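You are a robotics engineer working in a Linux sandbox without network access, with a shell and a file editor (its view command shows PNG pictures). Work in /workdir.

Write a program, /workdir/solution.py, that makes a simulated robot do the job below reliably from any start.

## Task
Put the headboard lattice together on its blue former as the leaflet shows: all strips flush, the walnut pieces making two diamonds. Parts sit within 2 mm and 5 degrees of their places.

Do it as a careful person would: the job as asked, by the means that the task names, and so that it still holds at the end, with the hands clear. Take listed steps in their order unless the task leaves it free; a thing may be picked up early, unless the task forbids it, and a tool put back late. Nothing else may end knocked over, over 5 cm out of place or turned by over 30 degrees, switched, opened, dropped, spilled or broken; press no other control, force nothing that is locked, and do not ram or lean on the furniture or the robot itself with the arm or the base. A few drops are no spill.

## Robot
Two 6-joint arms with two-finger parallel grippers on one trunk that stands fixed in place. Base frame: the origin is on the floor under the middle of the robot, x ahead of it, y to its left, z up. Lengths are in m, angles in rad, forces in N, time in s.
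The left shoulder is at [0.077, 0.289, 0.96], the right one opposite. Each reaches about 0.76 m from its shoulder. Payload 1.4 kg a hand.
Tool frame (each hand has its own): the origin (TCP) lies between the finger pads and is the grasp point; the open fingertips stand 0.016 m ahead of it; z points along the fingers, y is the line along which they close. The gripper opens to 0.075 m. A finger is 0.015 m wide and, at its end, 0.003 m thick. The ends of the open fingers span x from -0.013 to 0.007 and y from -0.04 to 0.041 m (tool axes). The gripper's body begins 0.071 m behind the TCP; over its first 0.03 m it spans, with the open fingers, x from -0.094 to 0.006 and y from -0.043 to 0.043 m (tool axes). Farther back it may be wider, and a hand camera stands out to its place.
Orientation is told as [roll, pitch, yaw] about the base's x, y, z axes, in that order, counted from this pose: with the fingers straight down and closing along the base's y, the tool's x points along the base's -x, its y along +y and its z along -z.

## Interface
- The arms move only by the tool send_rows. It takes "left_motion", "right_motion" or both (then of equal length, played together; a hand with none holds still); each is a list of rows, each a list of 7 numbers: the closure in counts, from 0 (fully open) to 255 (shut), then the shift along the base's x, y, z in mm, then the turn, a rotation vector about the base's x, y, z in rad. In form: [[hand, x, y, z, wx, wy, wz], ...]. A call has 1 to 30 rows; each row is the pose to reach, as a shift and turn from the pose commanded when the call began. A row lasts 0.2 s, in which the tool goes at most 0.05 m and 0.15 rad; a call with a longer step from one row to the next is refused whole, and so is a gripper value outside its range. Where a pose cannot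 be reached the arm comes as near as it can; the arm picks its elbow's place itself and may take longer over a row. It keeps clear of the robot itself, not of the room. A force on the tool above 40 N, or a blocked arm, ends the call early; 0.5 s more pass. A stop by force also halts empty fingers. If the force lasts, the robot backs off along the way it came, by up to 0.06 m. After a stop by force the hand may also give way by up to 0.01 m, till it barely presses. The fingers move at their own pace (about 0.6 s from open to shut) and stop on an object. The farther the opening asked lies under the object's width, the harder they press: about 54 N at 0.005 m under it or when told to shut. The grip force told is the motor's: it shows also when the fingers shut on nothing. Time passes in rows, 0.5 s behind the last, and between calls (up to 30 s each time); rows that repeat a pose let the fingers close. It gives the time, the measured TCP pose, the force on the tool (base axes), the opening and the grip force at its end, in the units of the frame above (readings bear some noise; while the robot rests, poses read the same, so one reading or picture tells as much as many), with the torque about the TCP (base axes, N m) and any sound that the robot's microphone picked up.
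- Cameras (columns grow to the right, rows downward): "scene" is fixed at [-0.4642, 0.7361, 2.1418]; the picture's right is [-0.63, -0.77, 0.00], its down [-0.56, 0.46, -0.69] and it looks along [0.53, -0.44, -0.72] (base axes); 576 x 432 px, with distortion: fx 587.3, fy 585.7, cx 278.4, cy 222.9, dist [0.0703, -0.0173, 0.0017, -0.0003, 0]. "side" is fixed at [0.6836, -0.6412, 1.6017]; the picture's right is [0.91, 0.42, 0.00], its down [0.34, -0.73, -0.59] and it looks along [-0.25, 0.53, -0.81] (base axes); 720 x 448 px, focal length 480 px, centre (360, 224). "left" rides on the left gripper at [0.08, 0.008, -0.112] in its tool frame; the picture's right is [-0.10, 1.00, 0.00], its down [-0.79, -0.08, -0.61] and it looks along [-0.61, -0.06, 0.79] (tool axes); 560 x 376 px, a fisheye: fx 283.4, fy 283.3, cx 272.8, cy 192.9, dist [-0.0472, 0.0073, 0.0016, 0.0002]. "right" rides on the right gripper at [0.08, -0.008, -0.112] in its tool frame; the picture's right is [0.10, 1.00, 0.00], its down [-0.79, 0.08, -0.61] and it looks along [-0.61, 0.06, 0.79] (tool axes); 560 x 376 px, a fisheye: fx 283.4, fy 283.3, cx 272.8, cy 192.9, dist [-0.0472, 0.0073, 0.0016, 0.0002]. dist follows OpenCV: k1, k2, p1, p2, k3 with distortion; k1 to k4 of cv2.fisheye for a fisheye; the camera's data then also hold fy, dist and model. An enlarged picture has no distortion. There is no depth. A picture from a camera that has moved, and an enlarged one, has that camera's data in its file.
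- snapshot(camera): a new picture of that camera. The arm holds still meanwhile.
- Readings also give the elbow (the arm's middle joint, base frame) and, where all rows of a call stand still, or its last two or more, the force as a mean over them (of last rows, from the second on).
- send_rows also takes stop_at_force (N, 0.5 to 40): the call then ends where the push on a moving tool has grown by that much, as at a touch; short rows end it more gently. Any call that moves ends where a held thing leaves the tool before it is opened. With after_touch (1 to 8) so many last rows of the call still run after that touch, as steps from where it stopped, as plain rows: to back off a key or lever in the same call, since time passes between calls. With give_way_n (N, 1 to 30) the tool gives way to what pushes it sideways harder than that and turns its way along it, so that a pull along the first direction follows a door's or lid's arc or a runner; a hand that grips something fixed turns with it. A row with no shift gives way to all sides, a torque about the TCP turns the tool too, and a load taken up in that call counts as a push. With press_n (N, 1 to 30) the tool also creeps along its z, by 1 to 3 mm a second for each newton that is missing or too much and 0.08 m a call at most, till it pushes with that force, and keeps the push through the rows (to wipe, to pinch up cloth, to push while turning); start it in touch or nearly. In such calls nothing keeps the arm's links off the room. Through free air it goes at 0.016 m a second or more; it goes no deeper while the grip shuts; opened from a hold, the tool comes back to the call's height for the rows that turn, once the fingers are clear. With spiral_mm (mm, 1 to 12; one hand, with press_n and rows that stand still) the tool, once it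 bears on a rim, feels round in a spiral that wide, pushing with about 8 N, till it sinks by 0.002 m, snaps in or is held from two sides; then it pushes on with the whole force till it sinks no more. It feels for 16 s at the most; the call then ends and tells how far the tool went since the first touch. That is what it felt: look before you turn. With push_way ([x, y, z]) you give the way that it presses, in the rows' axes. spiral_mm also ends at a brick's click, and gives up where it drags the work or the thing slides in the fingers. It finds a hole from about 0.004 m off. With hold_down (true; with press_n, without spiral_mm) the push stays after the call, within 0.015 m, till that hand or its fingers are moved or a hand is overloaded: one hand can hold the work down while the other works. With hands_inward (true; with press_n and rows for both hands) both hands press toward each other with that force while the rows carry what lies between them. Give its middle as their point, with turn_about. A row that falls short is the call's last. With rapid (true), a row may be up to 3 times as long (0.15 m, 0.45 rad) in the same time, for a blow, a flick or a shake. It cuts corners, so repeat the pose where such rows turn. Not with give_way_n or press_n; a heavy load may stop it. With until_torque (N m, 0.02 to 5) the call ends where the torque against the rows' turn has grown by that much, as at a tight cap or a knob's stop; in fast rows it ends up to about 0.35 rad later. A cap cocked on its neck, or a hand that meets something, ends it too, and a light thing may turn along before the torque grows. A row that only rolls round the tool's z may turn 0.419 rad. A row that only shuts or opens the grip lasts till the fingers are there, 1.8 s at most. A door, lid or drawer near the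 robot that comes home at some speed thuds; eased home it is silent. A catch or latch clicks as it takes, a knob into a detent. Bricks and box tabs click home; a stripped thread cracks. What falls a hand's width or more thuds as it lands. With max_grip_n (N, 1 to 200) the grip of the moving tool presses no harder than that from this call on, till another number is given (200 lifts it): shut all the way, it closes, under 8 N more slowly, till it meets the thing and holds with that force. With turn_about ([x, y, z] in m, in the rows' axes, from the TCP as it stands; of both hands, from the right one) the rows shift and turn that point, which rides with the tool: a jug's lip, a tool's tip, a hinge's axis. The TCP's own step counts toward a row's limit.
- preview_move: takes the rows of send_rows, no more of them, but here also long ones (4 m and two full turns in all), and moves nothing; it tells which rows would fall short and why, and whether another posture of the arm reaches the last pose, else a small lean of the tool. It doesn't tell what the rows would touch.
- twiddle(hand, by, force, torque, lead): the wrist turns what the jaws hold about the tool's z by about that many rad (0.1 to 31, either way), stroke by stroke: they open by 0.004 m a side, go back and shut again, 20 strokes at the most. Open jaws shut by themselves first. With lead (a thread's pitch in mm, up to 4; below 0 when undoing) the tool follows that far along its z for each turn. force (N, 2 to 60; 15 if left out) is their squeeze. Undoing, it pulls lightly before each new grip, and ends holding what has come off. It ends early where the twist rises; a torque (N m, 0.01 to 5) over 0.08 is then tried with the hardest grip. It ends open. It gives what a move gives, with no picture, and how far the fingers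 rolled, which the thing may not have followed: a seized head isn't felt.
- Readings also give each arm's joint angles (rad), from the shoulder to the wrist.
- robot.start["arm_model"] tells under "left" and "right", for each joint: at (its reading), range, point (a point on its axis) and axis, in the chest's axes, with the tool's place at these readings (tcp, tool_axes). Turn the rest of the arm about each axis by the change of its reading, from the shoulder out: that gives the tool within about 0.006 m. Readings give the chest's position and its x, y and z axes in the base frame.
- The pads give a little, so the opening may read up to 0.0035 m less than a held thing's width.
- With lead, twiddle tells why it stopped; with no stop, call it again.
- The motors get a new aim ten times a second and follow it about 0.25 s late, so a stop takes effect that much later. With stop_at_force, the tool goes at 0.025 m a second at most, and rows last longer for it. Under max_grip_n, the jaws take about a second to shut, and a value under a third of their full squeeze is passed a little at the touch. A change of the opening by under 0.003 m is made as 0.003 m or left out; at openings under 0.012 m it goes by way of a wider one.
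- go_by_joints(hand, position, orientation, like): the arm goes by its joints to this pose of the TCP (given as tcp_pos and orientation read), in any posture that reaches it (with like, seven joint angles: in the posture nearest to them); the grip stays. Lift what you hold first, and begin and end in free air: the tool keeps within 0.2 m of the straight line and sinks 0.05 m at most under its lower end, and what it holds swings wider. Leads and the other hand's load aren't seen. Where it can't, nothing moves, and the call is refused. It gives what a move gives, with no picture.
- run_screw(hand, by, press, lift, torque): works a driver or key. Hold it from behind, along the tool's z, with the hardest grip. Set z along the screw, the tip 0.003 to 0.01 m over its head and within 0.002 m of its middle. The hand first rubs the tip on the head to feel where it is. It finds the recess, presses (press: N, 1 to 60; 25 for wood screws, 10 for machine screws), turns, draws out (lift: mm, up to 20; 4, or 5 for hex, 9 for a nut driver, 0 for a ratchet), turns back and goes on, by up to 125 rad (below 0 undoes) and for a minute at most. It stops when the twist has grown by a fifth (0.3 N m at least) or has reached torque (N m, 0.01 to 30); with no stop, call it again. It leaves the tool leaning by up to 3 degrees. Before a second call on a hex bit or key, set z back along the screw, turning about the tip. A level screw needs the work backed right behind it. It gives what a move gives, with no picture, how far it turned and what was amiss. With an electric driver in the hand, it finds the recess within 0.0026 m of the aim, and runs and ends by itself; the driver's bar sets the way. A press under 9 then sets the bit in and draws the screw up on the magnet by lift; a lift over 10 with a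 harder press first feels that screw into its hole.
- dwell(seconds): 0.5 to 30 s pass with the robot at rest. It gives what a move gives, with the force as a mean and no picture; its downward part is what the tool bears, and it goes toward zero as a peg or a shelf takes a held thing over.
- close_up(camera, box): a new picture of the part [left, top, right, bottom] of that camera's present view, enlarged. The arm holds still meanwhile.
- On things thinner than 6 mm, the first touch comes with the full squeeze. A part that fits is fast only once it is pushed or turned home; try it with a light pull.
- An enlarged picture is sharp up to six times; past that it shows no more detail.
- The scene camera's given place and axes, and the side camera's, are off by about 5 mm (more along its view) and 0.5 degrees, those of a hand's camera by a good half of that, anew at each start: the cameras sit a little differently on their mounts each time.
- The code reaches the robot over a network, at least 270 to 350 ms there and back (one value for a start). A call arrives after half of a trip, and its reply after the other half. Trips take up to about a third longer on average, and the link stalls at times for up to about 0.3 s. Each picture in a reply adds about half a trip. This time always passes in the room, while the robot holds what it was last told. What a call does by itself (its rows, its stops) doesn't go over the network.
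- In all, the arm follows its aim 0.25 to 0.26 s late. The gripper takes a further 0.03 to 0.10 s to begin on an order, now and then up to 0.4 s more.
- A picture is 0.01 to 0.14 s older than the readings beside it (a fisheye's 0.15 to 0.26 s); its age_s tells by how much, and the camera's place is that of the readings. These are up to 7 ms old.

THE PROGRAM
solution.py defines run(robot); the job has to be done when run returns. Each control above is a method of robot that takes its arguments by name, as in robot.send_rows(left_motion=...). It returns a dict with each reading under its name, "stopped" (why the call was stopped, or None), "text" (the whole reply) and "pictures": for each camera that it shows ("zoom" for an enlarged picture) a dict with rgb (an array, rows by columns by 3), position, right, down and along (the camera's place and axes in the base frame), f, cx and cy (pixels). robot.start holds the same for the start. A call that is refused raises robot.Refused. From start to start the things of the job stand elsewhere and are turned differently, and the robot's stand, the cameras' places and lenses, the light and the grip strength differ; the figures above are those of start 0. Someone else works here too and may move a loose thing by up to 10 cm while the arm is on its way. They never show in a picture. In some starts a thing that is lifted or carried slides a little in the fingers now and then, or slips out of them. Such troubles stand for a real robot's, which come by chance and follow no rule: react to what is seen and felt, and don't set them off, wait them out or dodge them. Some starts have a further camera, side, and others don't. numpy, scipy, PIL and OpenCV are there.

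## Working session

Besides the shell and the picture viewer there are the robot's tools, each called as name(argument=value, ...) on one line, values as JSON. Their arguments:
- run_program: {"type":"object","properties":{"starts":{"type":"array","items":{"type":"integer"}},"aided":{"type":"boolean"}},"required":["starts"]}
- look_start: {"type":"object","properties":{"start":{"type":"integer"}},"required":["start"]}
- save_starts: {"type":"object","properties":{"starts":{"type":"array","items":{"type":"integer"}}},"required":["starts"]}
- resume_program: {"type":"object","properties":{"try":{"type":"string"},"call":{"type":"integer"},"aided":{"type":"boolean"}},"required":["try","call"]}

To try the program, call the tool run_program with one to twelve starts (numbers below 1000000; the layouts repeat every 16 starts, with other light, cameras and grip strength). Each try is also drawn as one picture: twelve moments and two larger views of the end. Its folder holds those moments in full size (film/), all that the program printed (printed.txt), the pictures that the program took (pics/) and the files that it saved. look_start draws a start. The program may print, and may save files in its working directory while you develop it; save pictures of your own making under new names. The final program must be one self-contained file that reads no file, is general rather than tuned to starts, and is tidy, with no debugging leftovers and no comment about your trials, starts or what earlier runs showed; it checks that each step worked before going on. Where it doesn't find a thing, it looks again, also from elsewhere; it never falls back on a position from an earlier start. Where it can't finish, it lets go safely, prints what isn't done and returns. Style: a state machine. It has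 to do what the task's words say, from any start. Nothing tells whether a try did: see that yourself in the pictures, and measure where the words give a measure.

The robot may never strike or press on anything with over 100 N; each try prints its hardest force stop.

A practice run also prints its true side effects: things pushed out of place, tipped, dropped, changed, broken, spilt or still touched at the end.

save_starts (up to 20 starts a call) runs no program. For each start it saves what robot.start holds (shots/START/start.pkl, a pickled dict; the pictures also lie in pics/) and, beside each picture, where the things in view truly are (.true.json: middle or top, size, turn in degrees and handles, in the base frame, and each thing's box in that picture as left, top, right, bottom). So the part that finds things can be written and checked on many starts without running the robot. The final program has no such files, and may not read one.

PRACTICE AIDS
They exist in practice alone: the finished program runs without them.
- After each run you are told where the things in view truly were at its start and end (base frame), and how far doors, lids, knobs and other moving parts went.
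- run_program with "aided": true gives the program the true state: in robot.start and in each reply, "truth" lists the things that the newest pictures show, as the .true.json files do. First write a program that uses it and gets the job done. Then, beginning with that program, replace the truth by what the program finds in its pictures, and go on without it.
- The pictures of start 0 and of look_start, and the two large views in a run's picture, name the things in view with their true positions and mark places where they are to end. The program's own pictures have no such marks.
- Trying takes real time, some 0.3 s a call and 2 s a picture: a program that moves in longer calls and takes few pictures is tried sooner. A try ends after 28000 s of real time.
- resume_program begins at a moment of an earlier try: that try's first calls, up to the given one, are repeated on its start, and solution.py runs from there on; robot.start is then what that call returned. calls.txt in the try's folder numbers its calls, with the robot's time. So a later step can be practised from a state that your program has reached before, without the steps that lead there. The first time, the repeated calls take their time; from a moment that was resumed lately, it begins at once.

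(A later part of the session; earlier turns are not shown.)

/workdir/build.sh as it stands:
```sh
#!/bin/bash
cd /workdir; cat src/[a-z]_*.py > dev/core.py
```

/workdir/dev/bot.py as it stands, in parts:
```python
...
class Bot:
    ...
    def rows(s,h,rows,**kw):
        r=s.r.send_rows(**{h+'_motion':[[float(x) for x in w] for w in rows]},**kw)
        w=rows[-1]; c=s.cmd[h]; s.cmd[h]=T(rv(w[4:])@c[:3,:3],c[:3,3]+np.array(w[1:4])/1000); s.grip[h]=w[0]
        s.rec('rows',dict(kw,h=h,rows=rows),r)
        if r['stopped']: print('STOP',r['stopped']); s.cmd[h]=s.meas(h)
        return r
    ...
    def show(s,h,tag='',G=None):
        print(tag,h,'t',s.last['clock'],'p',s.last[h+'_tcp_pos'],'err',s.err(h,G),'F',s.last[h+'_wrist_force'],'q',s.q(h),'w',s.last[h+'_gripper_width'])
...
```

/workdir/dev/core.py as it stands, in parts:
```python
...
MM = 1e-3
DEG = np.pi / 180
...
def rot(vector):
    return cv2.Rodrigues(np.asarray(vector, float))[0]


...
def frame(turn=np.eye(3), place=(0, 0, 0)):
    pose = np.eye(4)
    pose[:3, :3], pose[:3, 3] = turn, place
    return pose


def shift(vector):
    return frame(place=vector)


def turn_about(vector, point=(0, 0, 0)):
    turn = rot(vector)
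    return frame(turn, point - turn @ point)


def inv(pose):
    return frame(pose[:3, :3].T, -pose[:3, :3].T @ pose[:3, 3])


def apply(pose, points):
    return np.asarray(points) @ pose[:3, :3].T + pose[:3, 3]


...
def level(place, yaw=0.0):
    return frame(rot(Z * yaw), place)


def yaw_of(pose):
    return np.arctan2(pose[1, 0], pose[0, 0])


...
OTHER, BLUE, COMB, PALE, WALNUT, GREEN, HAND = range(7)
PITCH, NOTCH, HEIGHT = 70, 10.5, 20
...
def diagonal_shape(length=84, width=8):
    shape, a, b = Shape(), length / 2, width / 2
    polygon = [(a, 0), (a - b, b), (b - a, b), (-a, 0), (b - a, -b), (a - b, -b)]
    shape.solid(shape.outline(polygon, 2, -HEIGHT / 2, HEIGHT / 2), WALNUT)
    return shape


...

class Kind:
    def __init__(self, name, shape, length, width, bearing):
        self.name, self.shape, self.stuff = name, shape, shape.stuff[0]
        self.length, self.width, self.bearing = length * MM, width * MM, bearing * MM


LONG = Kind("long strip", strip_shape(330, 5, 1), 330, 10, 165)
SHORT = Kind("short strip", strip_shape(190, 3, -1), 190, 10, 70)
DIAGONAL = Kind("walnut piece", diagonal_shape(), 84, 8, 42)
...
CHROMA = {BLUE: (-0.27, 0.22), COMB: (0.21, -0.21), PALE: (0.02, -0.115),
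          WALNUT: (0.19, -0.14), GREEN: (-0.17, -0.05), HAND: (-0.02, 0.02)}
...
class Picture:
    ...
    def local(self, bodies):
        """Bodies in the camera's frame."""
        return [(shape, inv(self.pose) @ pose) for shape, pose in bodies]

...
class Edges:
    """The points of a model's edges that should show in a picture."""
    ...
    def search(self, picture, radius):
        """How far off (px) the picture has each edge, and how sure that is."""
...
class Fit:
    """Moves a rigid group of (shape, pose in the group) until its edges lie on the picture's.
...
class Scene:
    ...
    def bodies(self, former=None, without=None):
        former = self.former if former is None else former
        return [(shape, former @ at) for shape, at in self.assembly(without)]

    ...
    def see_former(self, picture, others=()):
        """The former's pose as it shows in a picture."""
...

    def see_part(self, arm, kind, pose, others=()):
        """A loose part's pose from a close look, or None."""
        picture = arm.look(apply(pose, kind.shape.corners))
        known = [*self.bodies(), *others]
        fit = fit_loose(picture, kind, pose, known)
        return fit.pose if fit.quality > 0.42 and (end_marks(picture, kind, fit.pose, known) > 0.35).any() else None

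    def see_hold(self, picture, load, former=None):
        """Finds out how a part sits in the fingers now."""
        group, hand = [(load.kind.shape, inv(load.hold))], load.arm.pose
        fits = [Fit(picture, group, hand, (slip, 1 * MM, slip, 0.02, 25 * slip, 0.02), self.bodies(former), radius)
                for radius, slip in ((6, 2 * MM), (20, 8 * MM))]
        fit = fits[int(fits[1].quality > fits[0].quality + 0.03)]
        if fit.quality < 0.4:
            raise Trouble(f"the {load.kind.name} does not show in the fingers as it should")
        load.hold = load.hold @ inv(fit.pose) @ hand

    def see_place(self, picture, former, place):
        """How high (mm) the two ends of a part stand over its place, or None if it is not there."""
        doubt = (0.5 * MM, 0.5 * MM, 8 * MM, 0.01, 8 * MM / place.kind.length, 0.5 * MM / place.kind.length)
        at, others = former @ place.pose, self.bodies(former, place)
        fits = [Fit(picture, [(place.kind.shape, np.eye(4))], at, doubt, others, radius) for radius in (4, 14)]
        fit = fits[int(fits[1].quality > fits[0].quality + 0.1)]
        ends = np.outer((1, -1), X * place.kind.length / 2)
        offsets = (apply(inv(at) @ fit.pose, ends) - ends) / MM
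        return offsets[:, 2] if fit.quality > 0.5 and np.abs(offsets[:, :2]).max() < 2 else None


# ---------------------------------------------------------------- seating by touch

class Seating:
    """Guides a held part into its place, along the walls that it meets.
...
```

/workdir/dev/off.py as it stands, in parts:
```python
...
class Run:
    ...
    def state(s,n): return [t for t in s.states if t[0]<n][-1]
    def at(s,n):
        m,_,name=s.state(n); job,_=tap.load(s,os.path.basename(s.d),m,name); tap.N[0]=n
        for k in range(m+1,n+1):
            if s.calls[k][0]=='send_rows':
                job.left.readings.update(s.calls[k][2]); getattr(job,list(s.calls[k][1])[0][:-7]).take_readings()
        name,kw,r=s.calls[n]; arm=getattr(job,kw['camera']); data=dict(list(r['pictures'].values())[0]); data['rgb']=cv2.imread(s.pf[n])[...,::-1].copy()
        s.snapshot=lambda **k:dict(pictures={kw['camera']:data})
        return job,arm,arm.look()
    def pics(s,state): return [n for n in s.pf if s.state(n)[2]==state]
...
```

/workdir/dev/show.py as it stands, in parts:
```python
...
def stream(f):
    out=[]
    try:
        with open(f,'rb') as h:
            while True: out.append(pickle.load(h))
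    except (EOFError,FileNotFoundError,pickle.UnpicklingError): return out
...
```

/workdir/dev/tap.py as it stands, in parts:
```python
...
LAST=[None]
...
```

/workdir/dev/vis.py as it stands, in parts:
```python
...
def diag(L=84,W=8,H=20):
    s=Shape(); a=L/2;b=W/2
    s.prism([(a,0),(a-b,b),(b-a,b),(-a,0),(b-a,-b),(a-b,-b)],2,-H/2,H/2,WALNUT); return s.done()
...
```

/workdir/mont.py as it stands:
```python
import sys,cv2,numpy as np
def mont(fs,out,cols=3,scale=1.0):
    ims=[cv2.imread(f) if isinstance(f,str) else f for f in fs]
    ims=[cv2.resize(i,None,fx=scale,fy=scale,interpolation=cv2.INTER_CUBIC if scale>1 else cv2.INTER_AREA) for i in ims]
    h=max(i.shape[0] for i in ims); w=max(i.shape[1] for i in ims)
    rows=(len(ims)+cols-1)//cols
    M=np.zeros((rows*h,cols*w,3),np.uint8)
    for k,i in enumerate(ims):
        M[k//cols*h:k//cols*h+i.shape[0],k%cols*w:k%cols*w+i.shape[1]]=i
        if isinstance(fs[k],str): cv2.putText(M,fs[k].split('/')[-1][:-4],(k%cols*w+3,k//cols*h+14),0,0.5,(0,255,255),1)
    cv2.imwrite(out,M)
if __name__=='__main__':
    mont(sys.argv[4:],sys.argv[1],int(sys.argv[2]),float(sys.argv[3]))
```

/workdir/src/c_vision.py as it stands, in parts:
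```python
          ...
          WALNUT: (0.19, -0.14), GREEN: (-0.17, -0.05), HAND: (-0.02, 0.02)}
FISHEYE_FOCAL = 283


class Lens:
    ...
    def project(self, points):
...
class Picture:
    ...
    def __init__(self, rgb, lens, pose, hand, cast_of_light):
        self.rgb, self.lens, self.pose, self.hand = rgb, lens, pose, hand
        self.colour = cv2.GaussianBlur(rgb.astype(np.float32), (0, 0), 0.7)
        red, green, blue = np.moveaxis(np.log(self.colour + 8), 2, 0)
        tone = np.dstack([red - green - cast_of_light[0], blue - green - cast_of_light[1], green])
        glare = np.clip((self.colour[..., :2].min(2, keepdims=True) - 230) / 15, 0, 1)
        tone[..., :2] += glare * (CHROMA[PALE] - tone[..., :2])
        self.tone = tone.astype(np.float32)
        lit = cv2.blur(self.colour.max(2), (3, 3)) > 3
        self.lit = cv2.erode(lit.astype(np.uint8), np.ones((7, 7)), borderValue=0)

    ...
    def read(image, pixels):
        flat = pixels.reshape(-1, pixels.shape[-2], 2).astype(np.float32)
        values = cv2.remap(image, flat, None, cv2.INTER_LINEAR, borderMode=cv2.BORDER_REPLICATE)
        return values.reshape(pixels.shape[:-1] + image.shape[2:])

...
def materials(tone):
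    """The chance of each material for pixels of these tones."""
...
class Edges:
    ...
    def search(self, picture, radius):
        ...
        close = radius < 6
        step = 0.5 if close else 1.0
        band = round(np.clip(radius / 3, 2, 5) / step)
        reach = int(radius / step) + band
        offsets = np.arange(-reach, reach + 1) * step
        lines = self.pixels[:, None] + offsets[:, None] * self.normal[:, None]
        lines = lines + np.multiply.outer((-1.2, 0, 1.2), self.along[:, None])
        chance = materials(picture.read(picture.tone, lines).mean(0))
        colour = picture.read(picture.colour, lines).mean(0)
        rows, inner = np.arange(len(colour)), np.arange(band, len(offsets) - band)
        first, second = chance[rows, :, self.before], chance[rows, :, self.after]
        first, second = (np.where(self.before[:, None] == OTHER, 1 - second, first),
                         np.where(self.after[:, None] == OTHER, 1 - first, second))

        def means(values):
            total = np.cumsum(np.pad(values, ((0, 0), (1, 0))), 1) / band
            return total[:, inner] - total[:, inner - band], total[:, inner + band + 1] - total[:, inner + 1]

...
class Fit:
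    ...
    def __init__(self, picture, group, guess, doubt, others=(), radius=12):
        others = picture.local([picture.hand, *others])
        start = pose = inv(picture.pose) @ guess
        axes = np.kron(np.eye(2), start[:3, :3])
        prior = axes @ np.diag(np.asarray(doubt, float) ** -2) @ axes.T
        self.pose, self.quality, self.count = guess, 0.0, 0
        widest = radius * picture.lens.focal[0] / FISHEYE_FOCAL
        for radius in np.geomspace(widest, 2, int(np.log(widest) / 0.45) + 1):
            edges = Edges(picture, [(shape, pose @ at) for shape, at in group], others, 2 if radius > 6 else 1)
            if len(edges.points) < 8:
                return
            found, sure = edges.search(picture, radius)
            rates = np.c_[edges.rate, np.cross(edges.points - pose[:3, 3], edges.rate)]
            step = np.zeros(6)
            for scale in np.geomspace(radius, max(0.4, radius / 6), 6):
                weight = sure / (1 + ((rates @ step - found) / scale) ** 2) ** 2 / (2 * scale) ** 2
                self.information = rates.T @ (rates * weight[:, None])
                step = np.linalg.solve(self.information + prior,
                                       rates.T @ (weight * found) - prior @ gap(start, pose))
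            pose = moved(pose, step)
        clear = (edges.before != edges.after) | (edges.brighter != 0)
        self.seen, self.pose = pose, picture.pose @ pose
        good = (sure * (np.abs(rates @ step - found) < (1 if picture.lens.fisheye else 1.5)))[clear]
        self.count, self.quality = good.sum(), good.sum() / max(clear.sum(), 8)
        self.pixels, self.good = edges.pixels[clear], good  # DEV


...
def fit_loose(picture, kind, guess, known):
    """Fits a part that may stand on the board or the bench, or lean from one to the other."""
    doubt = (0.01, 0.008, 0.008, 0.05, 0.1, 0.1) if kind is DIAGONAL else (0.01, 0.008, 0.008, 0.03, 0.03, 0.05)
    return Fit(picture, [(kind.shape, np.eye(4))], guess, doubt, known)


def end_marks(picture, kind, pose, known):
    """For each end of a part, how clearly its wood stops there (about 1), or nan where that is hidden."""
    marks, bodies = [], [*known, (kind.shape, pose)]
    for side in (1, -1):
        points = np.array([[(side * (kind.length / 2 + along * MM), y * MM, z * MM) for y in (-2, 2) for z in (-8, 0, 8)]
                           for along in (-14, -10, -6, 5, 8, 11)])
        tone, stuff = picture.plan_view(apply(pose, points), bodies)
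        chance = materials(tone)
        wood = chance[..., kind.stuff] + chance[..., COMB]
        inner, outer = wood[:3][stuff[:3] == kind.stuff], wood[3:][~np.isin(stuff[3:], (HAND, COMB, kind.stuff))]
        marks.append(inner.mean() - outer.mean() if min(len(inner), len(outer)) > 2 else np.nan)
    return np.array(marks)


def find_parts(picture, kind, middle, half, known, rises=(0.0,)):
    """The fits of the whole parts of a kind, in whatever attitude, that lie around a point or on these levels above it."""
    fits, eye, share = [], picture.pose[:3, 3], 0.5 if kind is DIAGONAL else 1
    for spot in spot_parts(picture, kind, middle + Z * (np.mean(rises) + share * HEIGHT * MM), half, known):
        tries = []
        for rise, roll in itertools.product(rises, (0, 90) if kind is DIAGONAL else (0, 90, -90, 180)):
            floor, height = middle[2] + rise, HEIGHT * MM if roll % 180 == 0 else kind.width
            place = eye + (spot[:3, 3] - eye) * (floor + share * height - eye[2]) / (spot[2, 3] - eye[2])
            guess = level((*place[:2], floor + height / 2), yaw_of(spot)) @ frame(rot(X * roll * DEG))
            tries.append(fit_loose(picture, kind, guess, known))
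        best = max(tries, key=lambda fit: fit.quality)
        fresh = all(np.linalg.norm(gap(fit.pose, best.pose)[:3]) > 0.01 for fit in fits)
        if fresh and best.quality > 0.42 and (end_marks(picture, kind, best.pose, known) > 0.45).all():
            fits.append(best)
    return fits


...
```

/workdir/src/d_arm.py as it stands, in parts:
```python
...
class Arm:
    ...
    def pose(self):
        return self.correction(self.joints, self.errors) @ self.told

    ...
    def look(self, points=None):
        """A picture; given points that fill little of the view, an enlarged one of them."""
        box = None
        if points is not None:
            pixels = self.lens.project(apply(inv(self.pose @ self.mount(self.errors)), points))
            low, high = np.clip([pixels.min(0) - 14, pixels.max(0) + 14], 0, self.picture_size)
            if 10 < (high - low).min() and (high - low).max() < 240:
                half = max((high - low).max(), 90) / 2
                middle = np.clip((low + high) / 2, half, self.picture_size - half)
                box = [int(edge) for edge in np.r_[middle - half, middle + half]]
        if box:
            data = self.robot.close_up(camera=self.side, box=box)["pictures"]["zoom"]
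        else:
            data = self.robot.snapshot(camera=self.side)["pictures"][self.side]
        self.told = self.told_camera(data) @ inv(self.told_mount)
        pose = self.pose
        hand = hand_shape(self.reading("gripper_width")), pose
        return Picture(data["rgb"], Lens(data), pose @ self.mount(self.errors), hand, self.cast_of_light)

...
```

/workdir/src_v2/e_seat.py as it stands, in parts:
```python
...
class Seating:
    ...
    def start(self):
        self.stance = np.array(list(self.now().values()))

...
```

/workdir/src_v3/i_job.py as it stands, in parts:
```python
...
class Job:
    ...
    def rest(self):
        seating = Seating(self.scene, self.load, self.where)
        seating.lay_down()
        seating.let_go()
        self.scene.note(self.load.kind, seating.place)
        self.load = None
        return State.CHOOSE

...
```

```bash
cd /workdir && grep -E "place|INSPECT|PRESS|SURVEY|TROUB|part  q" runs/025_start10/out.txt | tail -75 | cut -c1-110; grep -A4 "SEAT.*walnut" runs/025_start10/out.txt | grep play
```

```text
#30 SURVEY left t70
#56   part  q 0.88 -0.6 3.6 1.2 | 1.6 0.1 -0.2 
#58   part  q 0.85 -0.3 -0.1 0.2 | 0.3 -0.1 -0.0 
#77   place long strip at x 70, y 0 [ 0.  -0.1] q 0.83 0.82
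#79   part  q 0.88 -2.2 2.2 0.8 | 0.9 0.6 0.0 
#81   part  q 0.86 0.6 0.5 0.1 | 0.2 -0.0 -0.2 
#100  place long strip at x 0, y 0 [0.1 0.1] q 0.85 0.85
#102  part  q 0.82 -1.7 0.0 1.5 | -1.6 0.5 -0.1 
#104  part  q 0.82 0.6 0.8 0.0 | 0.9 -0.0 -0.2 
#124  place long strip at x -70, y 0 [ 0.3 -0.1] q 0.85 0.84
#127  part  q 0.96 2.4 -1.3 -2.0 | 0.9 -0.2 0.0 
#130  part  q 0.93 -0.8 0.4 1.7 | 0.3 0.6 -0.1 
#149  place short strip at x 0, y 0 [-0.5 -1.1] q 0.85 0.85
#151  part  q 0.98 2.3 -0.2 -0.1 | 0.0 0.1 0.1 
#154  part  q 0.91 0.3 0.0 -0.1 | 0.0 -0.1 0.1 
#174  place short strip at x 0, y 70 [-0.2 -0.8] q 0.95 0.95
#176  part  q 0.96 2.2 0.9 -1.9 | 1.1 -0.3 0.8 
#178  part  q 0.91 -0.7 -1.3 0.2 | 0.3 -0.0 -0.2 
#194  place short strip at x 0, y -70 [-2.7 -0.4] q 0.81 0.81
#196  part  q 0.98 -0.8 0.5 -0.5 | 0.0 -0.2 0.3 
#198  part  q 0.94 0.3 -0.2 0.4 | -0.0 -0.4 0.1 
#216  place short strip at x 0, y 140 [-0.2 -0.6] q 0.83 0.83
#218  part  q 0.99 -0.4 -0.3 -0.3 | 0.0 -0.1 0.3 
#220  part  q 0.96 -0.2 -0.5 0.1 | -0.0 -0.1 -0.1 
#233  part  q 0.89 -1.1 3.4 0.2 | -0.1 0.1 0.2 
#235  part  q 0.88 0.1 0.0 0.1 | 0.0 -0.0 0.0 
#253  place short strip at x 0, y -140 [0.2 1. ] q 0.90 0.90
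#255  part  q 0.66 1.1 -0.4 3.5 | -0.4 1.7 -0.3 
#257  part  q 0.56 -0.5 -0.4 -0.4 | -0.0 -0.1 0.1 
#275  place walnut piece at x -35, y -105 [ 0.8 -0.2] q 0.81 0.80
#278  part  q 0.46 3.4 1.7 -1.7 | 0.4 -1.2 -0.7 
#280  part  q 0.52 1.5 0.5 -1.5 | 0.1 -1.6 -0.2 
#299  place walnut piece at x -35, y -35 [ 0.7 -0.8] q 0.86 0.83
#301  part  q 0.63 -3.3 -1.3 0.3 | -0.0 1.4 -0.8 
#304  part  q 0.62 -0.7 0.2 0.6 | 0.5 0.3 -0.0 
#323  place walnut piece at x -35, y 35 [ 0.6 -2. ] q 0.84 0.86
#325  part  q 0.46 0.7 4.7 -4.8 | 0.0 -0.4 -0.2 
#328  part  q 0.47 0.7 1.5 -2.3 | -0.8 0.9 -0.4 
#349  place walnut piece at x -35, y 105 [ 0.7 -1.6] q 0.81 0.81
#352  part  q 0.80 1.7 -0.4 -6.4 | 0.7 -2.3 -0.3 
#355  part  q 0.68 -0.1 0.2 2.3 | 0.6 1.9 0.1 
#373  place walnut piece at x 35, y -105 [ 1.  -1.6] q 0.81 0.80
#375  part  q 0.44 3.7 1.5 -1.4 | -1.5 -0.6 -0.1 
#377  part  q 0.52 1.8 0.4 0.5 | -0.3 -0.1 0.3 
#394  place walnut piece at x 35, y -35 [ 0.5 -2. ] q 0.87 0.87
#396  part  q 0.49 2.5 2.3 -2.6 | -1.3 -2.9 -1.2 
#398  part  q 0.47 1.3 -0.1 -0.5 | 0.0 -0.2 0.0 
#416  place walnut piece at x 35, y 35 [ 0.2 -0.9] q 0.74 0.74
#418  part  q 0.67 7.5 0.2 -0.9 | -0.2 1.0 -1.5 
#421  part  q 0.67 -0.7 0.3 0.7 | -0.1 -1.8 -0.1 
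#437  part  q 0.59 -2.0 2.9 -2.5 | 0.6 -1.2 -0.2 
#440  part  q 0.54 -0.4 0.5 0.7 | 0.1 0.2 0.0 
#459  place walnut piece at x 35, y 105 [ 0.7 -2.1] q 0.68 0.77
#459 INSPECT left t1124
#461  place long strip at x 70, y 0 [-0.3 -0.1] q 0.84 0.84
#461  place long strip at x 0, y 0 [-0.2 -0.2] q 0.92 0.92
#461  place long strip at x -70, y 0 [-0.3 -0.4] q 0.90 0.90
#461  place short strip at x 0, y 0 [-0.2 -2. ] q 0.95 0.95
#461  place short strip at x 0, y 70 [-0.4  0.2] q 0.93 0.93
#461  place short strip at x 0, y -70 [-0.3 -0.9] q 0.95 0.94
#461  place short strip at x 0, y 140 [-0.1  1. ] q 0.92 0.92
#461  place short strip at x 0, y -140 [-0.1 -0.2] q 0.83 0.83
#461  place walnut piece at x -35, y -105 [ 0.6 -0.8] q 0.82 0.80
#461  place walnut piece at x -35, y -35 [ 0.6 -0.3] q 0.94 0.94
#461  place walnut piece at x -35, y 35 [ 0.1 -0.7] q 0.94 0.94
#461  place walnut piece at x -35, y 105 None q 0.49 0.51
#461  place walnut piece at x 35, y -105 [0.3 0.1] q 0.87 0.87
#461  place walnut piece at x 35, y -35 [ 0.1 -0.6] q 0.90 0.90
#461  place walnut piece at x 35, y 35 [ 0.4 -0.1] q 0.87 0.89
#461  place walnut piece at x 35, y 105 [-0.5  0.3] q 0.87 0.88
#461 INSPECT left t1129
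#463  place walnut piece at x -35, y 105 [0.4 0.4] q 0.75 0.75
#270  play  x  0.1 A  0.8   3.6 B  1.6   4.3 r  0.5  f  1.0  1.6 -0.0
#271  play  x -0.5 A  0.5  -0.4 B  1.2  -0.9 r  0.5  f -0.1  0.0  2.1
#293  play  x  0.1 A -0.9   3.5 B -0.8   4.3 r -0.6  f  2.5  0.6  0.3
#294  play  x -1.3 A -0.3  -0.9 B -0.2  -0.8 r -0.3  f -0.7  0.1  0.4
#314  play  x -1.8 A -3.4  19.3 B -3.8  21.5 r -0.6  f  0.7  3.7  6.5
#315  play  x -1.7 A -3.9  22.0 B -4.0  21.2 r -0.5  f  0.7  0.1  8.1
#317  play  x  0.3 A  0.1   1.8 B -0.5   2.9 r  0.6  f  0.0 -3.0  1.5
#341  play  x -2.7 A -2.5  16.9 B -3.0  18.5 r -0.6  f  3.5  0.4  4.8
#342  play  x -2.7 A -2.8  19.2 B -3.1  18.3 r -0.4  f  4.4  0.2  5.5
#344  play  x -0.6 A -0.3   2.5 B -1.0   3.3 r  1.0  f  2.6  0.5  0.4
#368  play  x  1.2 A -1.2   5.1 B -0.8   6.0 r -0.9  f  2.2  1.0  0.3
#369  play  x  0.2 A -0.6  -0.4 B -0.4  -0.8 r -0.4  f  1.8  0.3  0.2
#388  play  x -0.3 A  1.4   5.1 B  1.5   7.2 r  0.6  f  1.7  4.5  0.3
#389  play  x -1.1 A  0.8  -0.9 B  0.3   0.6 r  0.5  f -0.1 -0.8  0.4
#410  play  x -1.6 A -1.4   5.0 B -1.3   6.0 r -0.6  f  1.3  0.3  0.7
#411  play  x -2.0 A -1.4  -1.8 B -1.4  -1.9 r -0.4  f -0.0  0.6  1.2
#453  play  x -0.3 A -0.4   4.7 B  0.2   6.2 r -0.7  f  1.1  0.6  0.2
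#454  play  x -0.6 A -0.1  -0.3 B  0.5  -0.1 r -0.1  f  0.8  0.8  1.5
```

```bash
cd /workdir && cat > t19.py <<'EOF'
import sys; sys.path.insert(0,'/workdir/dev')
from off import *
from mont import mont
R=Run(sys.argv[1]); ims=[]
pal=np.array([(128,128,128),(255,100,0),(0,140,255),(200,255,255),(0,40,120),(0,160,0),(0,0,0)],np.uint8)
fits=stream(R.d+'/fits.pkl')
for n in map(int,sys.argv[2:]):
    job,arm,pic=R.at(n); im=cv2.cvtColor(pic.rgb,cv2.COLOR_RGB2BGR); f=[f for f in fits if f['n']==n][-1]
    m=materials(pic.tone).argmax(-1)
    uv=pic.lens.project(apply(f['seen'],np.array([(x,0,.01) for x in (-.02,0,.02)])))
    print(n,pic.read(pic.tone,uv[None])[0]*100,arm.cast_of_light*100)
    for uv,g in zip(f['uv'],f['good']): cv2.circle(im,(int(uv[0]),int(uv[1])),2,(0,255,0) if g>.5 else (0,0,255),-1)
    ims+=[im,pal[m]]
mont(ims,'/workdir/v/a.png',4,0.7)
EOF
python t19.py 025:10 278 325 375 396
```

```text
278 [[ 22.  -11.2 475.7]
 [ 17.2  -8.5 442.4]
 [ 16.8  -8.3 441.7]] [ 7. -6.]
325 [[ 24.2 -16.7 450.9]
 [ 23.5 -15.7 450.8]
 [ 22.3 -15.5 420.8]] [ 7. -6.]
375 [[ 21.5 -12.9 495. ]
 [ 17.2  -9.6 447.4]
 [ 16.4  -7.3 440.5]] [ 7. -6.]
396 [[ 24.5 -15.  452.9]
 [ 20.5 -13.9 416.9]
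 [ 20.5 -14.4 413.9]] [ 7. -6.]
```

View /workdir/v/a.png

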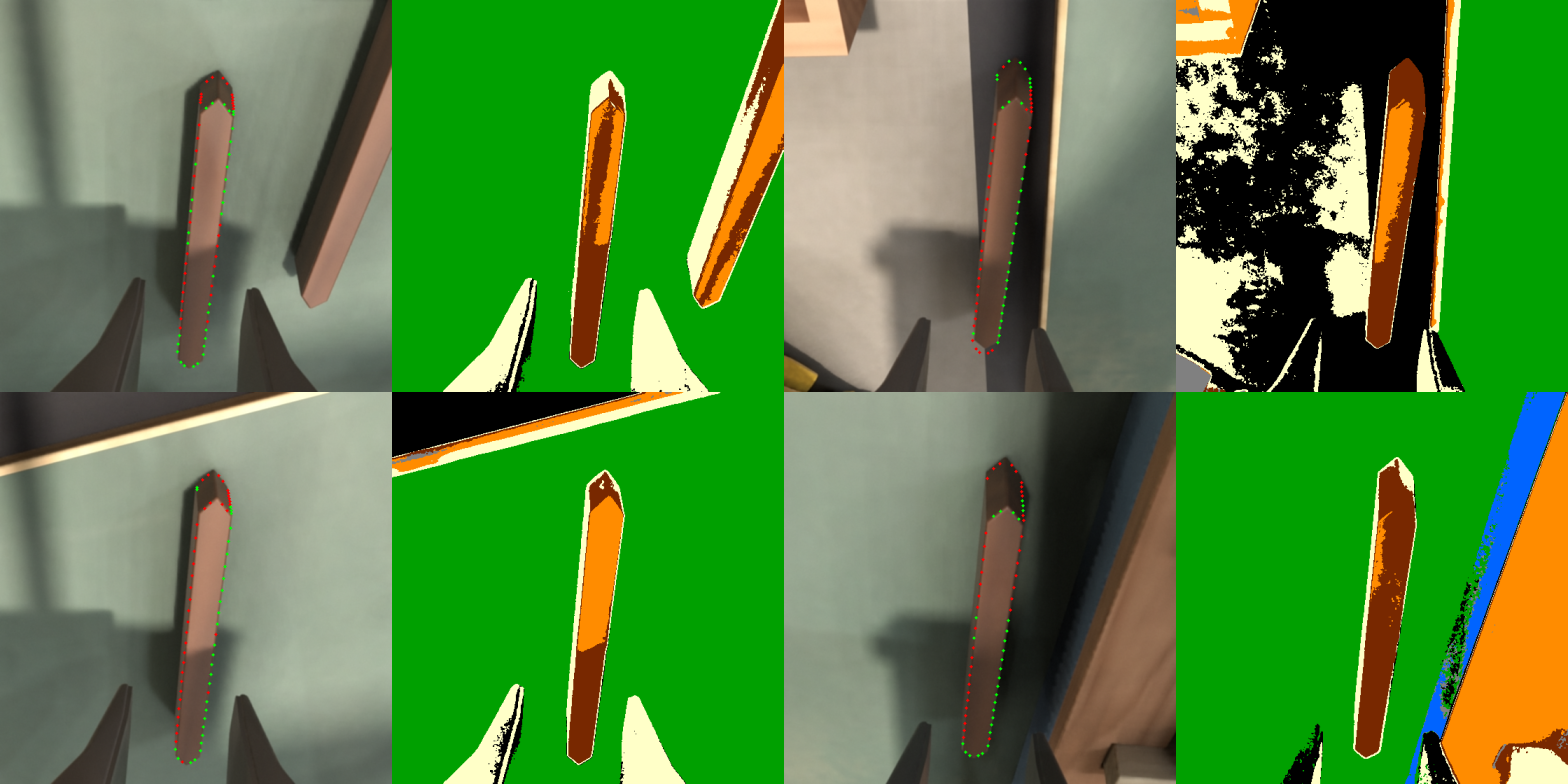

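```bash
cd /workdir && cat > t20.py <<'EOF'
import sys; sys.path.insert(0,'/workdir/dev')
from off import *
import collections
for r in sys.argv[1:]:
  R=Run(r); rows=collections.defaultdict(list)
  for n in list(R.pf)[14::2]:
    job,arm,pic=R.at(n); t=pic.tone[::4,::4].reshape(-1,3); v=[]
    for c in (GREEN,BLUE):
        m=(np.abs(t[:,:2]-CHROMA[c]).max(1)<0.07)
        v.append(np.percentile(t[m,2],75) if m.mean()>0.02 else np.nan)
    rows[R.state(n)[2],R.calls[n][0]].append(v)
  for k,v in rows.items():
    v=np.array(v); print(r,k,len(v),'green',np.nanpercentile(v[:,0],(10,50,90))*100,'blue',np.nanpercentile(v[:,1],(10,50,90))*100,'diff',np.nanpercentile(v[:,1]-v[:,0],(10,50,90))*100)
EOF
python t20.py 025:10 025:6 025:9 2>&1 | grep -v -i warn | grep -v "return "
```

```text
025:10 ('survey', 'snapshot') 5 green [471.2 486.2 487. ] blue [503.3 506.6 509.8] diff [24.9 26.8 28.7]
025:10 ('pick', 'snapshot') 7 green [474.  487.7 494.8] blue [489.8 503.6 510.7] diff [ 4.3 24.5 35. ]
025:10 ('seat', 'snapshot') 8 green [484.1 489.4 496.8] blue [460.7 488.2 504.9] diff [-23.5 -18.5  11. ]
025:10 ('route', 'snapshot') 10 green [478.6 486.3 491.2] blue [465.  486.5 504.3] diff [-22.8   1.8  19.4]
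025:10 ('check', 'snapshot') 8 green [478.8 485.4 490.5] blue [465.3 475.5 502.4] diff [-17.1  -6.2  11.9]
025:10 ('pick', 'close_up') 11 green [473.8 508.4 516. ] blue [499.9 507.9 515.9] diff [9.7 9.7 9.7]
025:10 ('inspect', 'snapshot') 1 green [496.9 496.9 496.9] blue [494. 494. 494.] diff [-3. -3. -3.]
025:6 ('survey', 'snapshot') 4 green [494.4 500.2 510.1] blue [523.  524.7 526.5] diff [24.  26.3 28.6]
025:6 ('pick', 'snapshot') 7 green [496.1 507.9 515.3] blue [496.1 518.1 524.4] diff [-17.2  11.9  28.3]
025:6 ('seat', 'snapshot') 5 green [503.9 507.  509.4] blue [506.9 523.4 527.5] diff [-2.7 12.  15.5]
025:6 ('route', 'snapshot') 4 green [498.2 504.3 509.5] blue [490.5 510.7 520.6] diff [-12.9   2.2  19.6]
025:6 ('check', 'snapshot') 5 green [504.1 508.8 512.2] blue [491.  516.3 518.3] diff [-13.7   6.    7.6]
025:6 ('slide', 'snapshot') 1 green [505.4 505.4 505.4] blue [510.9 510.9 510.9] diff [5.6 5.6 5.6]
025:6 ('pick', 'close_up') 3 green [496.4 514.8 525.4] blue [nan nan nan] diff [nan nan nan]
025:9 ('survey', 'snapshot') 9 green [475.4 487.5 489.8] blue [499.7 502.3 509.9] diff [21.4 25.2 32.5]
025:9 ('pick', 'snapshot') 3 green [466.5 467.7 469.7] blue [489.2 498.4 502.4] diff [22.7 30.7 32.7]
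025:9 ('route', 'snapshot') 2 green [456.3 463.8 471.4] blue [482. 489. 496.] diff [10.7 25.2 39.7]
025:9 ('check', 'snapshot') 2 green [479.4 479.4 479.4] blue [498.7 499.5 500.4] diff [19.1 19.1 19.1]
025:9 ('seat', 'snapshot') 2 green [468.3 472.  475.6] blue [491.5 494.6 497.7] diff [22.1 22.7 23.2]
025:9 ('slide', 'snapshot') 1 green [485.6 485.6 485.6] blue [506.4 506.4 506.4] diff [20.8 20.8 20.8]
025:9 ('pick', 'close_up') 1 green [490.3 490.3 490.3] blue [473.1 473.1 473.1] diff [-17.1 -17.1 -17.1]
```

```bash
cd /workdir && cat > t21.py <<'EOF'
import sys; sys.path.insert(0,'/workdir/dev')
from off import *
import collections
for r in sys.argv[1:]:
  R=Run(r); fits=stream(R.d+'/fits.pkl'); out=collections.defaultdict(list)
  for n in R.pics('pick'):
    job,arm,pic=R.at(n); f=[f for f in fits if f['n']==n]
    if not f: continue
    f=f[-1]; kind=job.part.kind
    g=fit_loose(pic,kind,f['pose']@shift((.002,.002,.002)),job.scene.bodies()); out[kind.name].append('%d'%(g.quality*100))
  for k,v in out.items(): print(r,k,*v)
EOF
python t21.py 025:10 025:6 023:6 025:9; python - <<'EOF'
p='/workdir/src/c_vision.py'; s=open(p).read()
s=s.replace("""        self.tone = tone.astype(np.float32)
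""","""        board = tone[np.abs(tone[..., :2] - CHROMA[GREEN]).max(2) < 0.07, 2]
        if len(board) > 0.03 * green.size:
            tone[..., 2] -= np.clip(np.percentile(board, 75) - BOARD_BRIGHTNESS, -0.3, 0.5)
        self.tone = tone.astype(np.float32)
""").replace("FISHEYE_FOCAL = 283\n","BOARD_BRIGHTNESS = 4.85                   # log(green) to which the exposure is evened out\nFISHEYE_FOCAL = 283\n")
open(p,'w').write(s)
EOF
./build.sh; echo; python t21.py 025:10 025:6 023:6 025:9;python - <<'EOF'
p='/workdir/src/c_vision.py'; s=open(p).read()
s=s.replace("""        colour = picture.read(picture.colour, lines).mean(0)
""","""        chance[..., WALNUT] += chance[..., COMB]
        colour = picture.read(picture.colour, lines).mean(0)
""")
open(p,'w').write(s)
EOF
./build.sh; echo; python t21.py 025:10 025:6 023:6 025:9
```

```text
025:10 long strip 87 84 87 86 82 81
025:10 short strip 97 95 98 93 94 90 98 94 97 96 89 86
025:10 walnut piece 67 56 49 50 65 61 55 47 79 68 46 53 49 51 67 63 57 55
025:6 long strip 91 88 93 90 75 70
025:6 short strip 100 99 99 98 97 98 99 99 96 83
025:6 walnut piece 68 60 4
023:6 long strip 88 88 91 89 83 69
023:6 short strip 94 81 90 86 83 96 90 94 92 96
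023:6 walnut piece 51 55
025:9 long strip 79 70 92 85 93 90
025:9 short strip 64 67

025:10 long strip 87 84 88 86 82 81
025:10 short strip 96 96 98 92 94 91 97 94 97 96 89 86
025:10 walnut piece 69 55 64 56 65 62 60 50 75 68 64 56 53 56 67 71 57 55
025:6 long strip 91 88 93 90 75 69
025:6 short strip 99 99 99 98 97 99 99 98 93 83
025:6 walnut piece 68 61 3
023:6 long strip 89 88 91 89 81 69
023:6 short strip 92 80 87 86 82 96 87 91 91 95
023:6 walnut piece 54 55
025:9 long strip 80 70 92 85 93 90
025:9 short strip 59 66

025:10 long strip 87 84 88 86 82 81
025:10 short strip 96 96 98 92 94 91 97 94 97 96 89 86
025:10 walnut piece 69 57 61 59 65 63 69 61 80 69 63 60 57 58 60 69 59 57
025:6 long strip 91 88 93 90 75 69
025:6 short strip 99 99 99 98 97 99 99 98 93 83
025:6 walnut piece 69 61 4
023:6 long strip 89 88 91 89 81 69
023:6 short strip 92 80 87 86 82 96 87 91 91 95
023:6 walnut piece 54 57
025:9 long strip 80 70 92 85 93 90
025:9 short strip 59 66
```

```bash
cd /workdir && cat > t22.py <<'EOF'
import sys; sys.path.insert(0,'/workdir/dev')
from off import *
import core
for r in sys.argv[1:]:
  R=Run(r); fits=stream(R.d+'/fits.pkl'); res=[]
  for n in R.pics('pick'):
    job,arm,pic=R.at(n); f=[f for f in fits if f['n']==n]
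    if not f or job.part.kind is not DIAGONAL or f[-1]['q']<.3: continue
    row=[]
    for L,W in ((84,8),(84,7.5),(84,8.5),(83,8),(85,8),(82,8)):
        k=Kind('w',diagonal_shape(L,W),L,W,42)
        g=Fit(pic,[(k.shape,np.eye(4))],f[-1]['pose'],(0.01, 0.008, 0.008, 0.05, 0.1, 0.1),job.scene.bodies(),4); row.append(g.quality)
    res.append(row)
    E=Edges(pic,[(DIAGONAL.shape,f[-1]['seen'])],pic.local([pic.hand]),1); fo,su=E.search(pic,4)
    print(n,'f%.0f'%pic.lens.focal[0],np.array(row)*100,'sure',np.percentile(su,(10,30,50,70))*100,'res',np.percentile(np.abs(fo),(30,50,70,90)))
  print(np.mean(res,0)*100)
EOF
python t22.py 025:10
```

```text
255 f882 [68.4 57.7 78.7 62.2 64.2 62.8] sure [ 15.2  51.7 100.  100. ] res [0.2 0.7 1.9 2.7]
257 f834 [47.  65.7 67.5 55.8 55.  55.3] sure [ 13.2  41.8  95.  100. ] res [0.1 0.5 2.1 2.5]
278 f889 [60.8 65.6 46.5 59.8 58.2 62.8] sure [ 18.6  37.8 100.  100. ] res [0.2 1.1 1.8 2.5]
280 f830 [61.7 61.5 72.1 59.7 61.3 59.7] sure [  0.   45.8  77.  100. ] res [0.1 0.4 1.4 3. ]
301 f881 [65.4 61.9 70.3 67.  62.1 65. ] sure [ 20.5  34.2 100.  100. ] res [0.1 0.3 1.2 2.1]
304 f829 [59.4 41.8 63.1 59.2 61.1 64.8] sure [ 16.7  33.8 100.  100. ] res [0.2 0.5 1.1 2.5]
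325 f865 [69.7 64.7 53.8 60.5 67.7 55.9] sure [  0.   33.4  69.2 100. ] res [0.1 0.6 2.4 3.7]
328 f867 [61.5 52.3 48.5 60.  60.5 57.1] sure [  0.   33.3  79.3 100. ] res [0.4 0.7 1.3 3.5]
352 f884 [80.4 68.1 76.1 82.9 78.9 72.9] sure [ 56.3 100.  100.  100. ] res [0.1 0.4 0.8 2.2]
355 f828 [62.6 70.6 54.5 72.5 67.9 72.1] sure [  4.9  58.6 100.  100. ] res [0.3 0.5 1.5 3.9]
375 f876 [65.1 65.5 51.9 64.9 66.1 60.7] sure [ 18.7  48.5  82.9 100. ] res [0.2 0.7 1.6 2.8]
377 f822 [61.9 63.2 55.5 60.3 60.7 61.3] sure [  0.   55.1  79.2 100. ] res [0.3 0.6 1.5 3. ]
396 f873 [56.4 60.4 55.2 56.9 58.1 59.3] sure [  0.   32.9  66.6 100. ] res [0.3 0.8 1.8 3.5]
398 f890 [59.4 47.3 50.4 59.2 58.8 57.4] sure [  0.   38.5  78.8 100. ] res [0.2 0.7 2.3 3.8]
418 f852 [49.3 82.7 63.1 47.7 48.1 46.7] sure [ 19.9  61.  100.  100. ] res [0.2 0.5 1.6 2.5]
421 f781 [69.5 62.8 67.5 69.6 67.6 67.7] sure [ 20.1  81.1 100.  100. ] res [0.1 0.3 2.  2.7]
437 f882 [59.5 69.1 54.5 62.4 62.2 59.2] sure [ 12.9  43.3  95.4 100. ] res [0.3 1.5 2.4 3.5]
440 f855 [57.9 60.8 56.1 56.6 60.1 57.2] sure [  0.   42.8 100.  100. ] res [0.3 1.5 2.6 3.7]
[62.  62.3 60.3 62.1 62.1 61. ]
```

```bash
cd /workdir && python - <<'EOF'
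p='/workdir/src/c_vision.py'; s=open(p).read()
s=s.replace("""        for radius in np.geomspace(widest, 2, int(np.log(widest) / 0.45) + 1):""","""        tolerance = 1 if picture.lens.fisheye else np.clip(0.6 * MM * picture.lens.focal[0] / np.linalg.norm(start[:3, 3]), 1.5, 3)
        for radius in np.geomspace(widest, 1 + tolerance, int(np.log(widest) / 0.45) + 1):""")
s=s.replace("< (1 if picture.lens.fisheye else 1.5)))[clear]","< tolerance))[clear]")
s=s.replace("""        self.seen, self.pose = pose, picture.pose @ pose
""","""        self.seen, self.pose = pose, picture.pose @ pose
        self.spread = axes.T @ np.linalg.inv(self.information + prior) @ axes
""")
s=s.replace("""        if fresh and best.quality > 0.42 and (end_marks(picture, kind, best.pose, known) > 0.45).all():""",
"""        if fresh and best.quality > 0.42 and (end_marks(picture, kind, best.pose, known) > 0.9 - 0.8 * best.quality).all():""")
s=s.replace("""        for rise, roll in itertools.product(rises, (0, 90) if kind is DIAGONAL else (0, 90, -90, 180)):
            floor, height = middle[2] + rise, HEIGHT * MM if roll % 180 == 0 else kind.width
""","""        for rise, (height, roll) in itertools.product(rises, kind.attitudes):
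            floor = middle[2] + rise
""").replace("yaw_of(spot)) @ frame(rot(X * roll * DEG))","yaw_of(spot)) @ roll")
s=s.replace("best = max(tries, key=lambda fit: fit.quality)","best = likeliest(tries)")
s=s.replace("def end_marks(",'''def likeliest(fits):
    """The best fit; a part is more likely to stand as it was laid out."""
    return max(fits, key=lambda fit: fit.quality + 0.05 * (fit.pose[2, 2] > 0.7))


def end_marks(''')
open(p,'w').write(s)

p='/workdir/src/b_shapes.py'; s=open(p).read()
s=s.replace("""        self.length, self.width, self.bearing = length * MM, width * MM, bearing * MM
""","""        self.length, self.width, self.bearing = length * MM, width * MM, bearing * MM
        self.attitudes = [((width if face % 2 else HEIGHT) * MM, turn_about(-X * face * np.pi / 2))
                          for face in range(2 if self.stuff == WALNUT else 4)]
""").replace("class Kind:\n",'class Kind:\n    """A sort of part; its attitudes are the (height, roll) in which it can rest."""\n\n')
open(p,'w').write(s)

p='/workdir/src/f_scene.py'; s=open(p).read()
a=s.index("    def see_part("); b=s.index("    def see_hold(")
s=s[:a]+'''    def see_part(self, arm, kind, pose, others=()):
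        """A loose part's pose from a close look, or None."""
        corners = apply(pose, kind.shape.corners)
        picture, known = arm.look(corners), [*self.bodies(), *others]
        fit = fit_loose(picture, kind, pose, known)
        if fit.quality < 0.8:
            guesses = [shift(rot(Z * yaw_of(pose)) @ (x, y, 0) * MM) @ pose for x in (-10, 0, 10) for y in (-9, 0, 9)]
            fit = likeliest([fit_loose(picture, kind, guess, known) for guess in guesses])
        if fit.quality < 0.8 and not others:
            foot = np.r_[fit.pose[:2, 3], corners[:, 2].min()]
            guesses = [level(foot + Z * height / 2, yaw_of(fit.pose)) @ roll for height, roll in kind.attitudes]
            fit = likeliest([fit, *(fit_loose(picture, kind, guess, known) for guess in guesses)])
        return fit.pose if fit.quality > 0.5 and not (end_marks(picture, kind, fit.pose, known) < 0.9 - fit.quality).any() else None

'''+s[b:]
a=s.index("    def see_place("); 
s=s[:a]+'''    def see_place(self, picture, former, place):
        """How high (mm) the two ends of a part stand over its place, or None if that does not show."""
        doubt = (0.5 * MM, 0.5 * MM, 8 * MM, 0.01, 8 * MM / place.kind.length, 0.5 * MM / place.kind.length)
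        at, others = former @ place.pose, self.bodies(former, place)
        fits = [Fit(picture, [(place.kind.shape, np.eye(4))], at, doubt, others, radius) for radius in (4, 14)]
        fit = fits[int(fits[1].quality > fits[0].quality + 0.1)]
        if fit.quality < 0.5:
            return None
        ends = np.outer((1, -1), X * place.kind.length / 2)
        offsets = (apply(inv(at) @ fit.pose, ends) - ends) / MM
        levers = np.c_[[Z, Z], np.cross(ends, Z)]
        self.unsure = unsure = np.sqrt(np.diag(levers @ fit.spread @ levers.T)) / MM
        return offsets[:, 2] if np.abs(offsets[:, :2]).max() < 2 and unsure.max() < 9 else None
'''
open(p,'w').write(s)

p='/workdir/src/d_arm.py'; s=open(p).read()
s=s.replace("""[pixels.min(0) - 14, pixels.max(0) + 14]""","""[pixels.min(0) - 25, pixels.max(0) + 25]""").replace("(high - low).max() < 240","(high - low).max() < 280").replace("max((high - low).max(), 90) / 2","max((high - low).max(), 150) / 2")
open(p,'w').write(s)
EOF
./build.sh;  python t21.py 025:10 025:6 025:9; cat > t23.py <<'EOF'
import sys; sys.path.insert(0,'/workdir/dev')
from off import *
import core,copy
for r in sys.argv[1:]:
  R=Run(r)
  for n in R.pics('check')+R.pics('inspect'):
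    job,arm,pic=R.at(n); sc=job.scene; F=sc.see_former(pic)
    for place in job.unchecked:
        sc.unsure=np.zeros(2); h=sc.see_place(pic,F,place); u=sc.unsure; q=tap.LAST[-2].quality
        old=place.pose; place.pose=shift(-Z*.003)@old; h3=sc.see_place(pic,F,place); place.pose=old
        print(r,n,place.name[4:-17].ljust(32),h,'+3:',h3,'sd',u*10,'q%.2f'%q)
EOF
python t23.py 025:10
```

```text
025:10 long strip 87 84 88 86 82 81
025:10 short strip 95 96 98 92 96 92 97 94 97 96 89 86
025:10 walnut piece 80 76 81 65 74 73 72 66 85 78 82 73 66 67 71 72 71 66
025:6 long strip 91 88 93 90 75 69
025:6 short strip 99 99 99 98 96 99 99 98 93 85
025:6 walnut piece 80 81 4
025:9 long strip 80 70 92 85 93 90
025:9 short strip 59 65
025:10 77 long strip at x 70, y 0          [ 0.  -0.1] +3: [3.  2.9] sd [2.5 2.4] q0.83
025:10 100 long strip at x 0, y 0           [0.1 0. ] +3: [3.1 3. ] sd [3.5 3.3] q0.85
025:10 124 long strip at x -70, y 0         [ 0.4 -0.1] +3: [3.4 2.9] sd [5.3 4.4] q0.85
025:10 149 short strip at x 0, y 0          [-0.4 -1.1] +3: [2.6 1.9] sd [ 5.7 10.9] q0.85
025:10 174 short strip at x 0, y 70         [-0.2 -0.8] +3: [2.7 2. ] sd [ 5.4 17.1] q0.95
025:10 194 short strip at x 0, y -70        [-2.8 -0.5] +3: [0.2 2.5] sd [9.5 5.4] q0.82
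025:10 216 short strip at x 0, y 140        [-0.2 -0.5] +3: [2.8 2.4] sd [ 5.6 16.5] q0.82
025:10 253 short strip at x 0, y -140       [0.2 1. ] +3: [3.2 3.9] sd [ 5.4 16.5] q0.90
025:10 275 walnut piece at x -35, y -105    [ 0.8 -0.2] +3: [3.8 2.7] sd [ 7.6 16.8] q0.82
025:10 299 walnut piece at x -35, y -35     [ 0.7 -0.7] +3: [3.6 2.1] sd [ 8.3 14.1] q0.84
025:10 323 walnut piece at x -35, y 35      [ 0.5 -2. ] +3: [3.7 0.1] sd [ 9.6 15.3] q0.82
025:10 349 walnut piece at x -35, y 105     [ 0.7 -1.6] +3: [3.7 1.3] sd [ 6.6 10.3] q0.81
025:10 373 walnut piece at x 35, y -105     [ 1.  -1.6] +3: [4.  1.3] sd [ 6.9 15.1] q0.81
025:10 394 walnut piece at x 35, y -35      [ 0.5 -1.9] +3: [3.4 0.9] sd [ 9.1 14.3] q0.87
025:10 416 walnut piece at x 35, y 35       [ 0.2 -0.9] +3: [3.2 2.1] sd [6.4 7.9] q0.76
025:10 459 walnut piece at x 35, y 105      [ 0.7 -2. ] +3: [ 0.8 -2.5] sd [ 6.9 11.6] q0.74
025:10 461 long strip at x 70, y 0          [-0.3 -0.1] +3: [2.7 2.9] sd [3.8 4. ] q0.84
025:10 461 long strip at x 0, y 0           [-0.2 -0.2] +3: [2.8 2.7] sd [4.  3.9] q0.92
025:10 461 long strip at x -70, y 0         [-0.3 -0.4] +3: [2.6 2.6] sd [26.6  5.9] q0.90
025:10 461 short strip at x 0, y 0          [-0.2 -2. ] +3: [2.7 0.4] sd [ 6.8 44.4] q0.94
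025:10 461 short strip at x 0, y 70         [-0.4  0.2] +3: [2.6 3.1] sd [ 6.  15.4] q0.93
025:10 461 short strip at x 0, y -70        [-0.3 -0.9] +3: [2.7 2. ] sd [ 5.7 11.1] q0.95
025:10 461 short strip at x 0, y 140        [-0.2  1. ] +3: [2.8 4. ] sd [5.  7.7] q0.92
025:10 461 short strip at x 0, y -140       [-0.1 -0.2] +3: [2.9 2.8] sd [4.6 6.1] q0.82
025:10 461 walnut piece at x -35, y -105    [ 0.6 -0.7] +3: [3.6 1.9] sd [ 8.2 13.4] q0.84
025:10 461 walnut piece at x -35, y -35     [ 0.6 -0.3] +3: [3.6 2.7] sd [8.1 8.6] q0.95
025:10 461 walnut piece at x -35, y 35      [ 0.  -0.7] +3: [3.  2.2] sd [ 9.2 13.4] q0.94
025:10 461 walnut piece at x -35, y 105     None +3: [1.3 0.9] sd [0. 0.] q0.47
025:10 461 walnut piece at x 35, y -105     [0.3 0.1] +3: [3.3 3.1] sd [5.4 5.5] q0.87
025:10 461 walnut piece at x 35, y -35      [ 0.2 -0.6] +3: [3.1 2.4] sd [7.7 7.5] q0.91
025:10 461 walnut piece at x 35, y 35       [ 0.5 -0.1] +3: [3.4 2.9] sd [6.9 7.5] q0.89
025:10 461 walnut piece at x 35, y 105      [-0.5  0.3] +3: [2.5 3.3] sd [5.8 6.1] q0.86
025:10 463 walnut piece at x -35, y 105     [0.5 0.3] +3: [3.5 3.3] sd [14.8 14.4] q0.76
```

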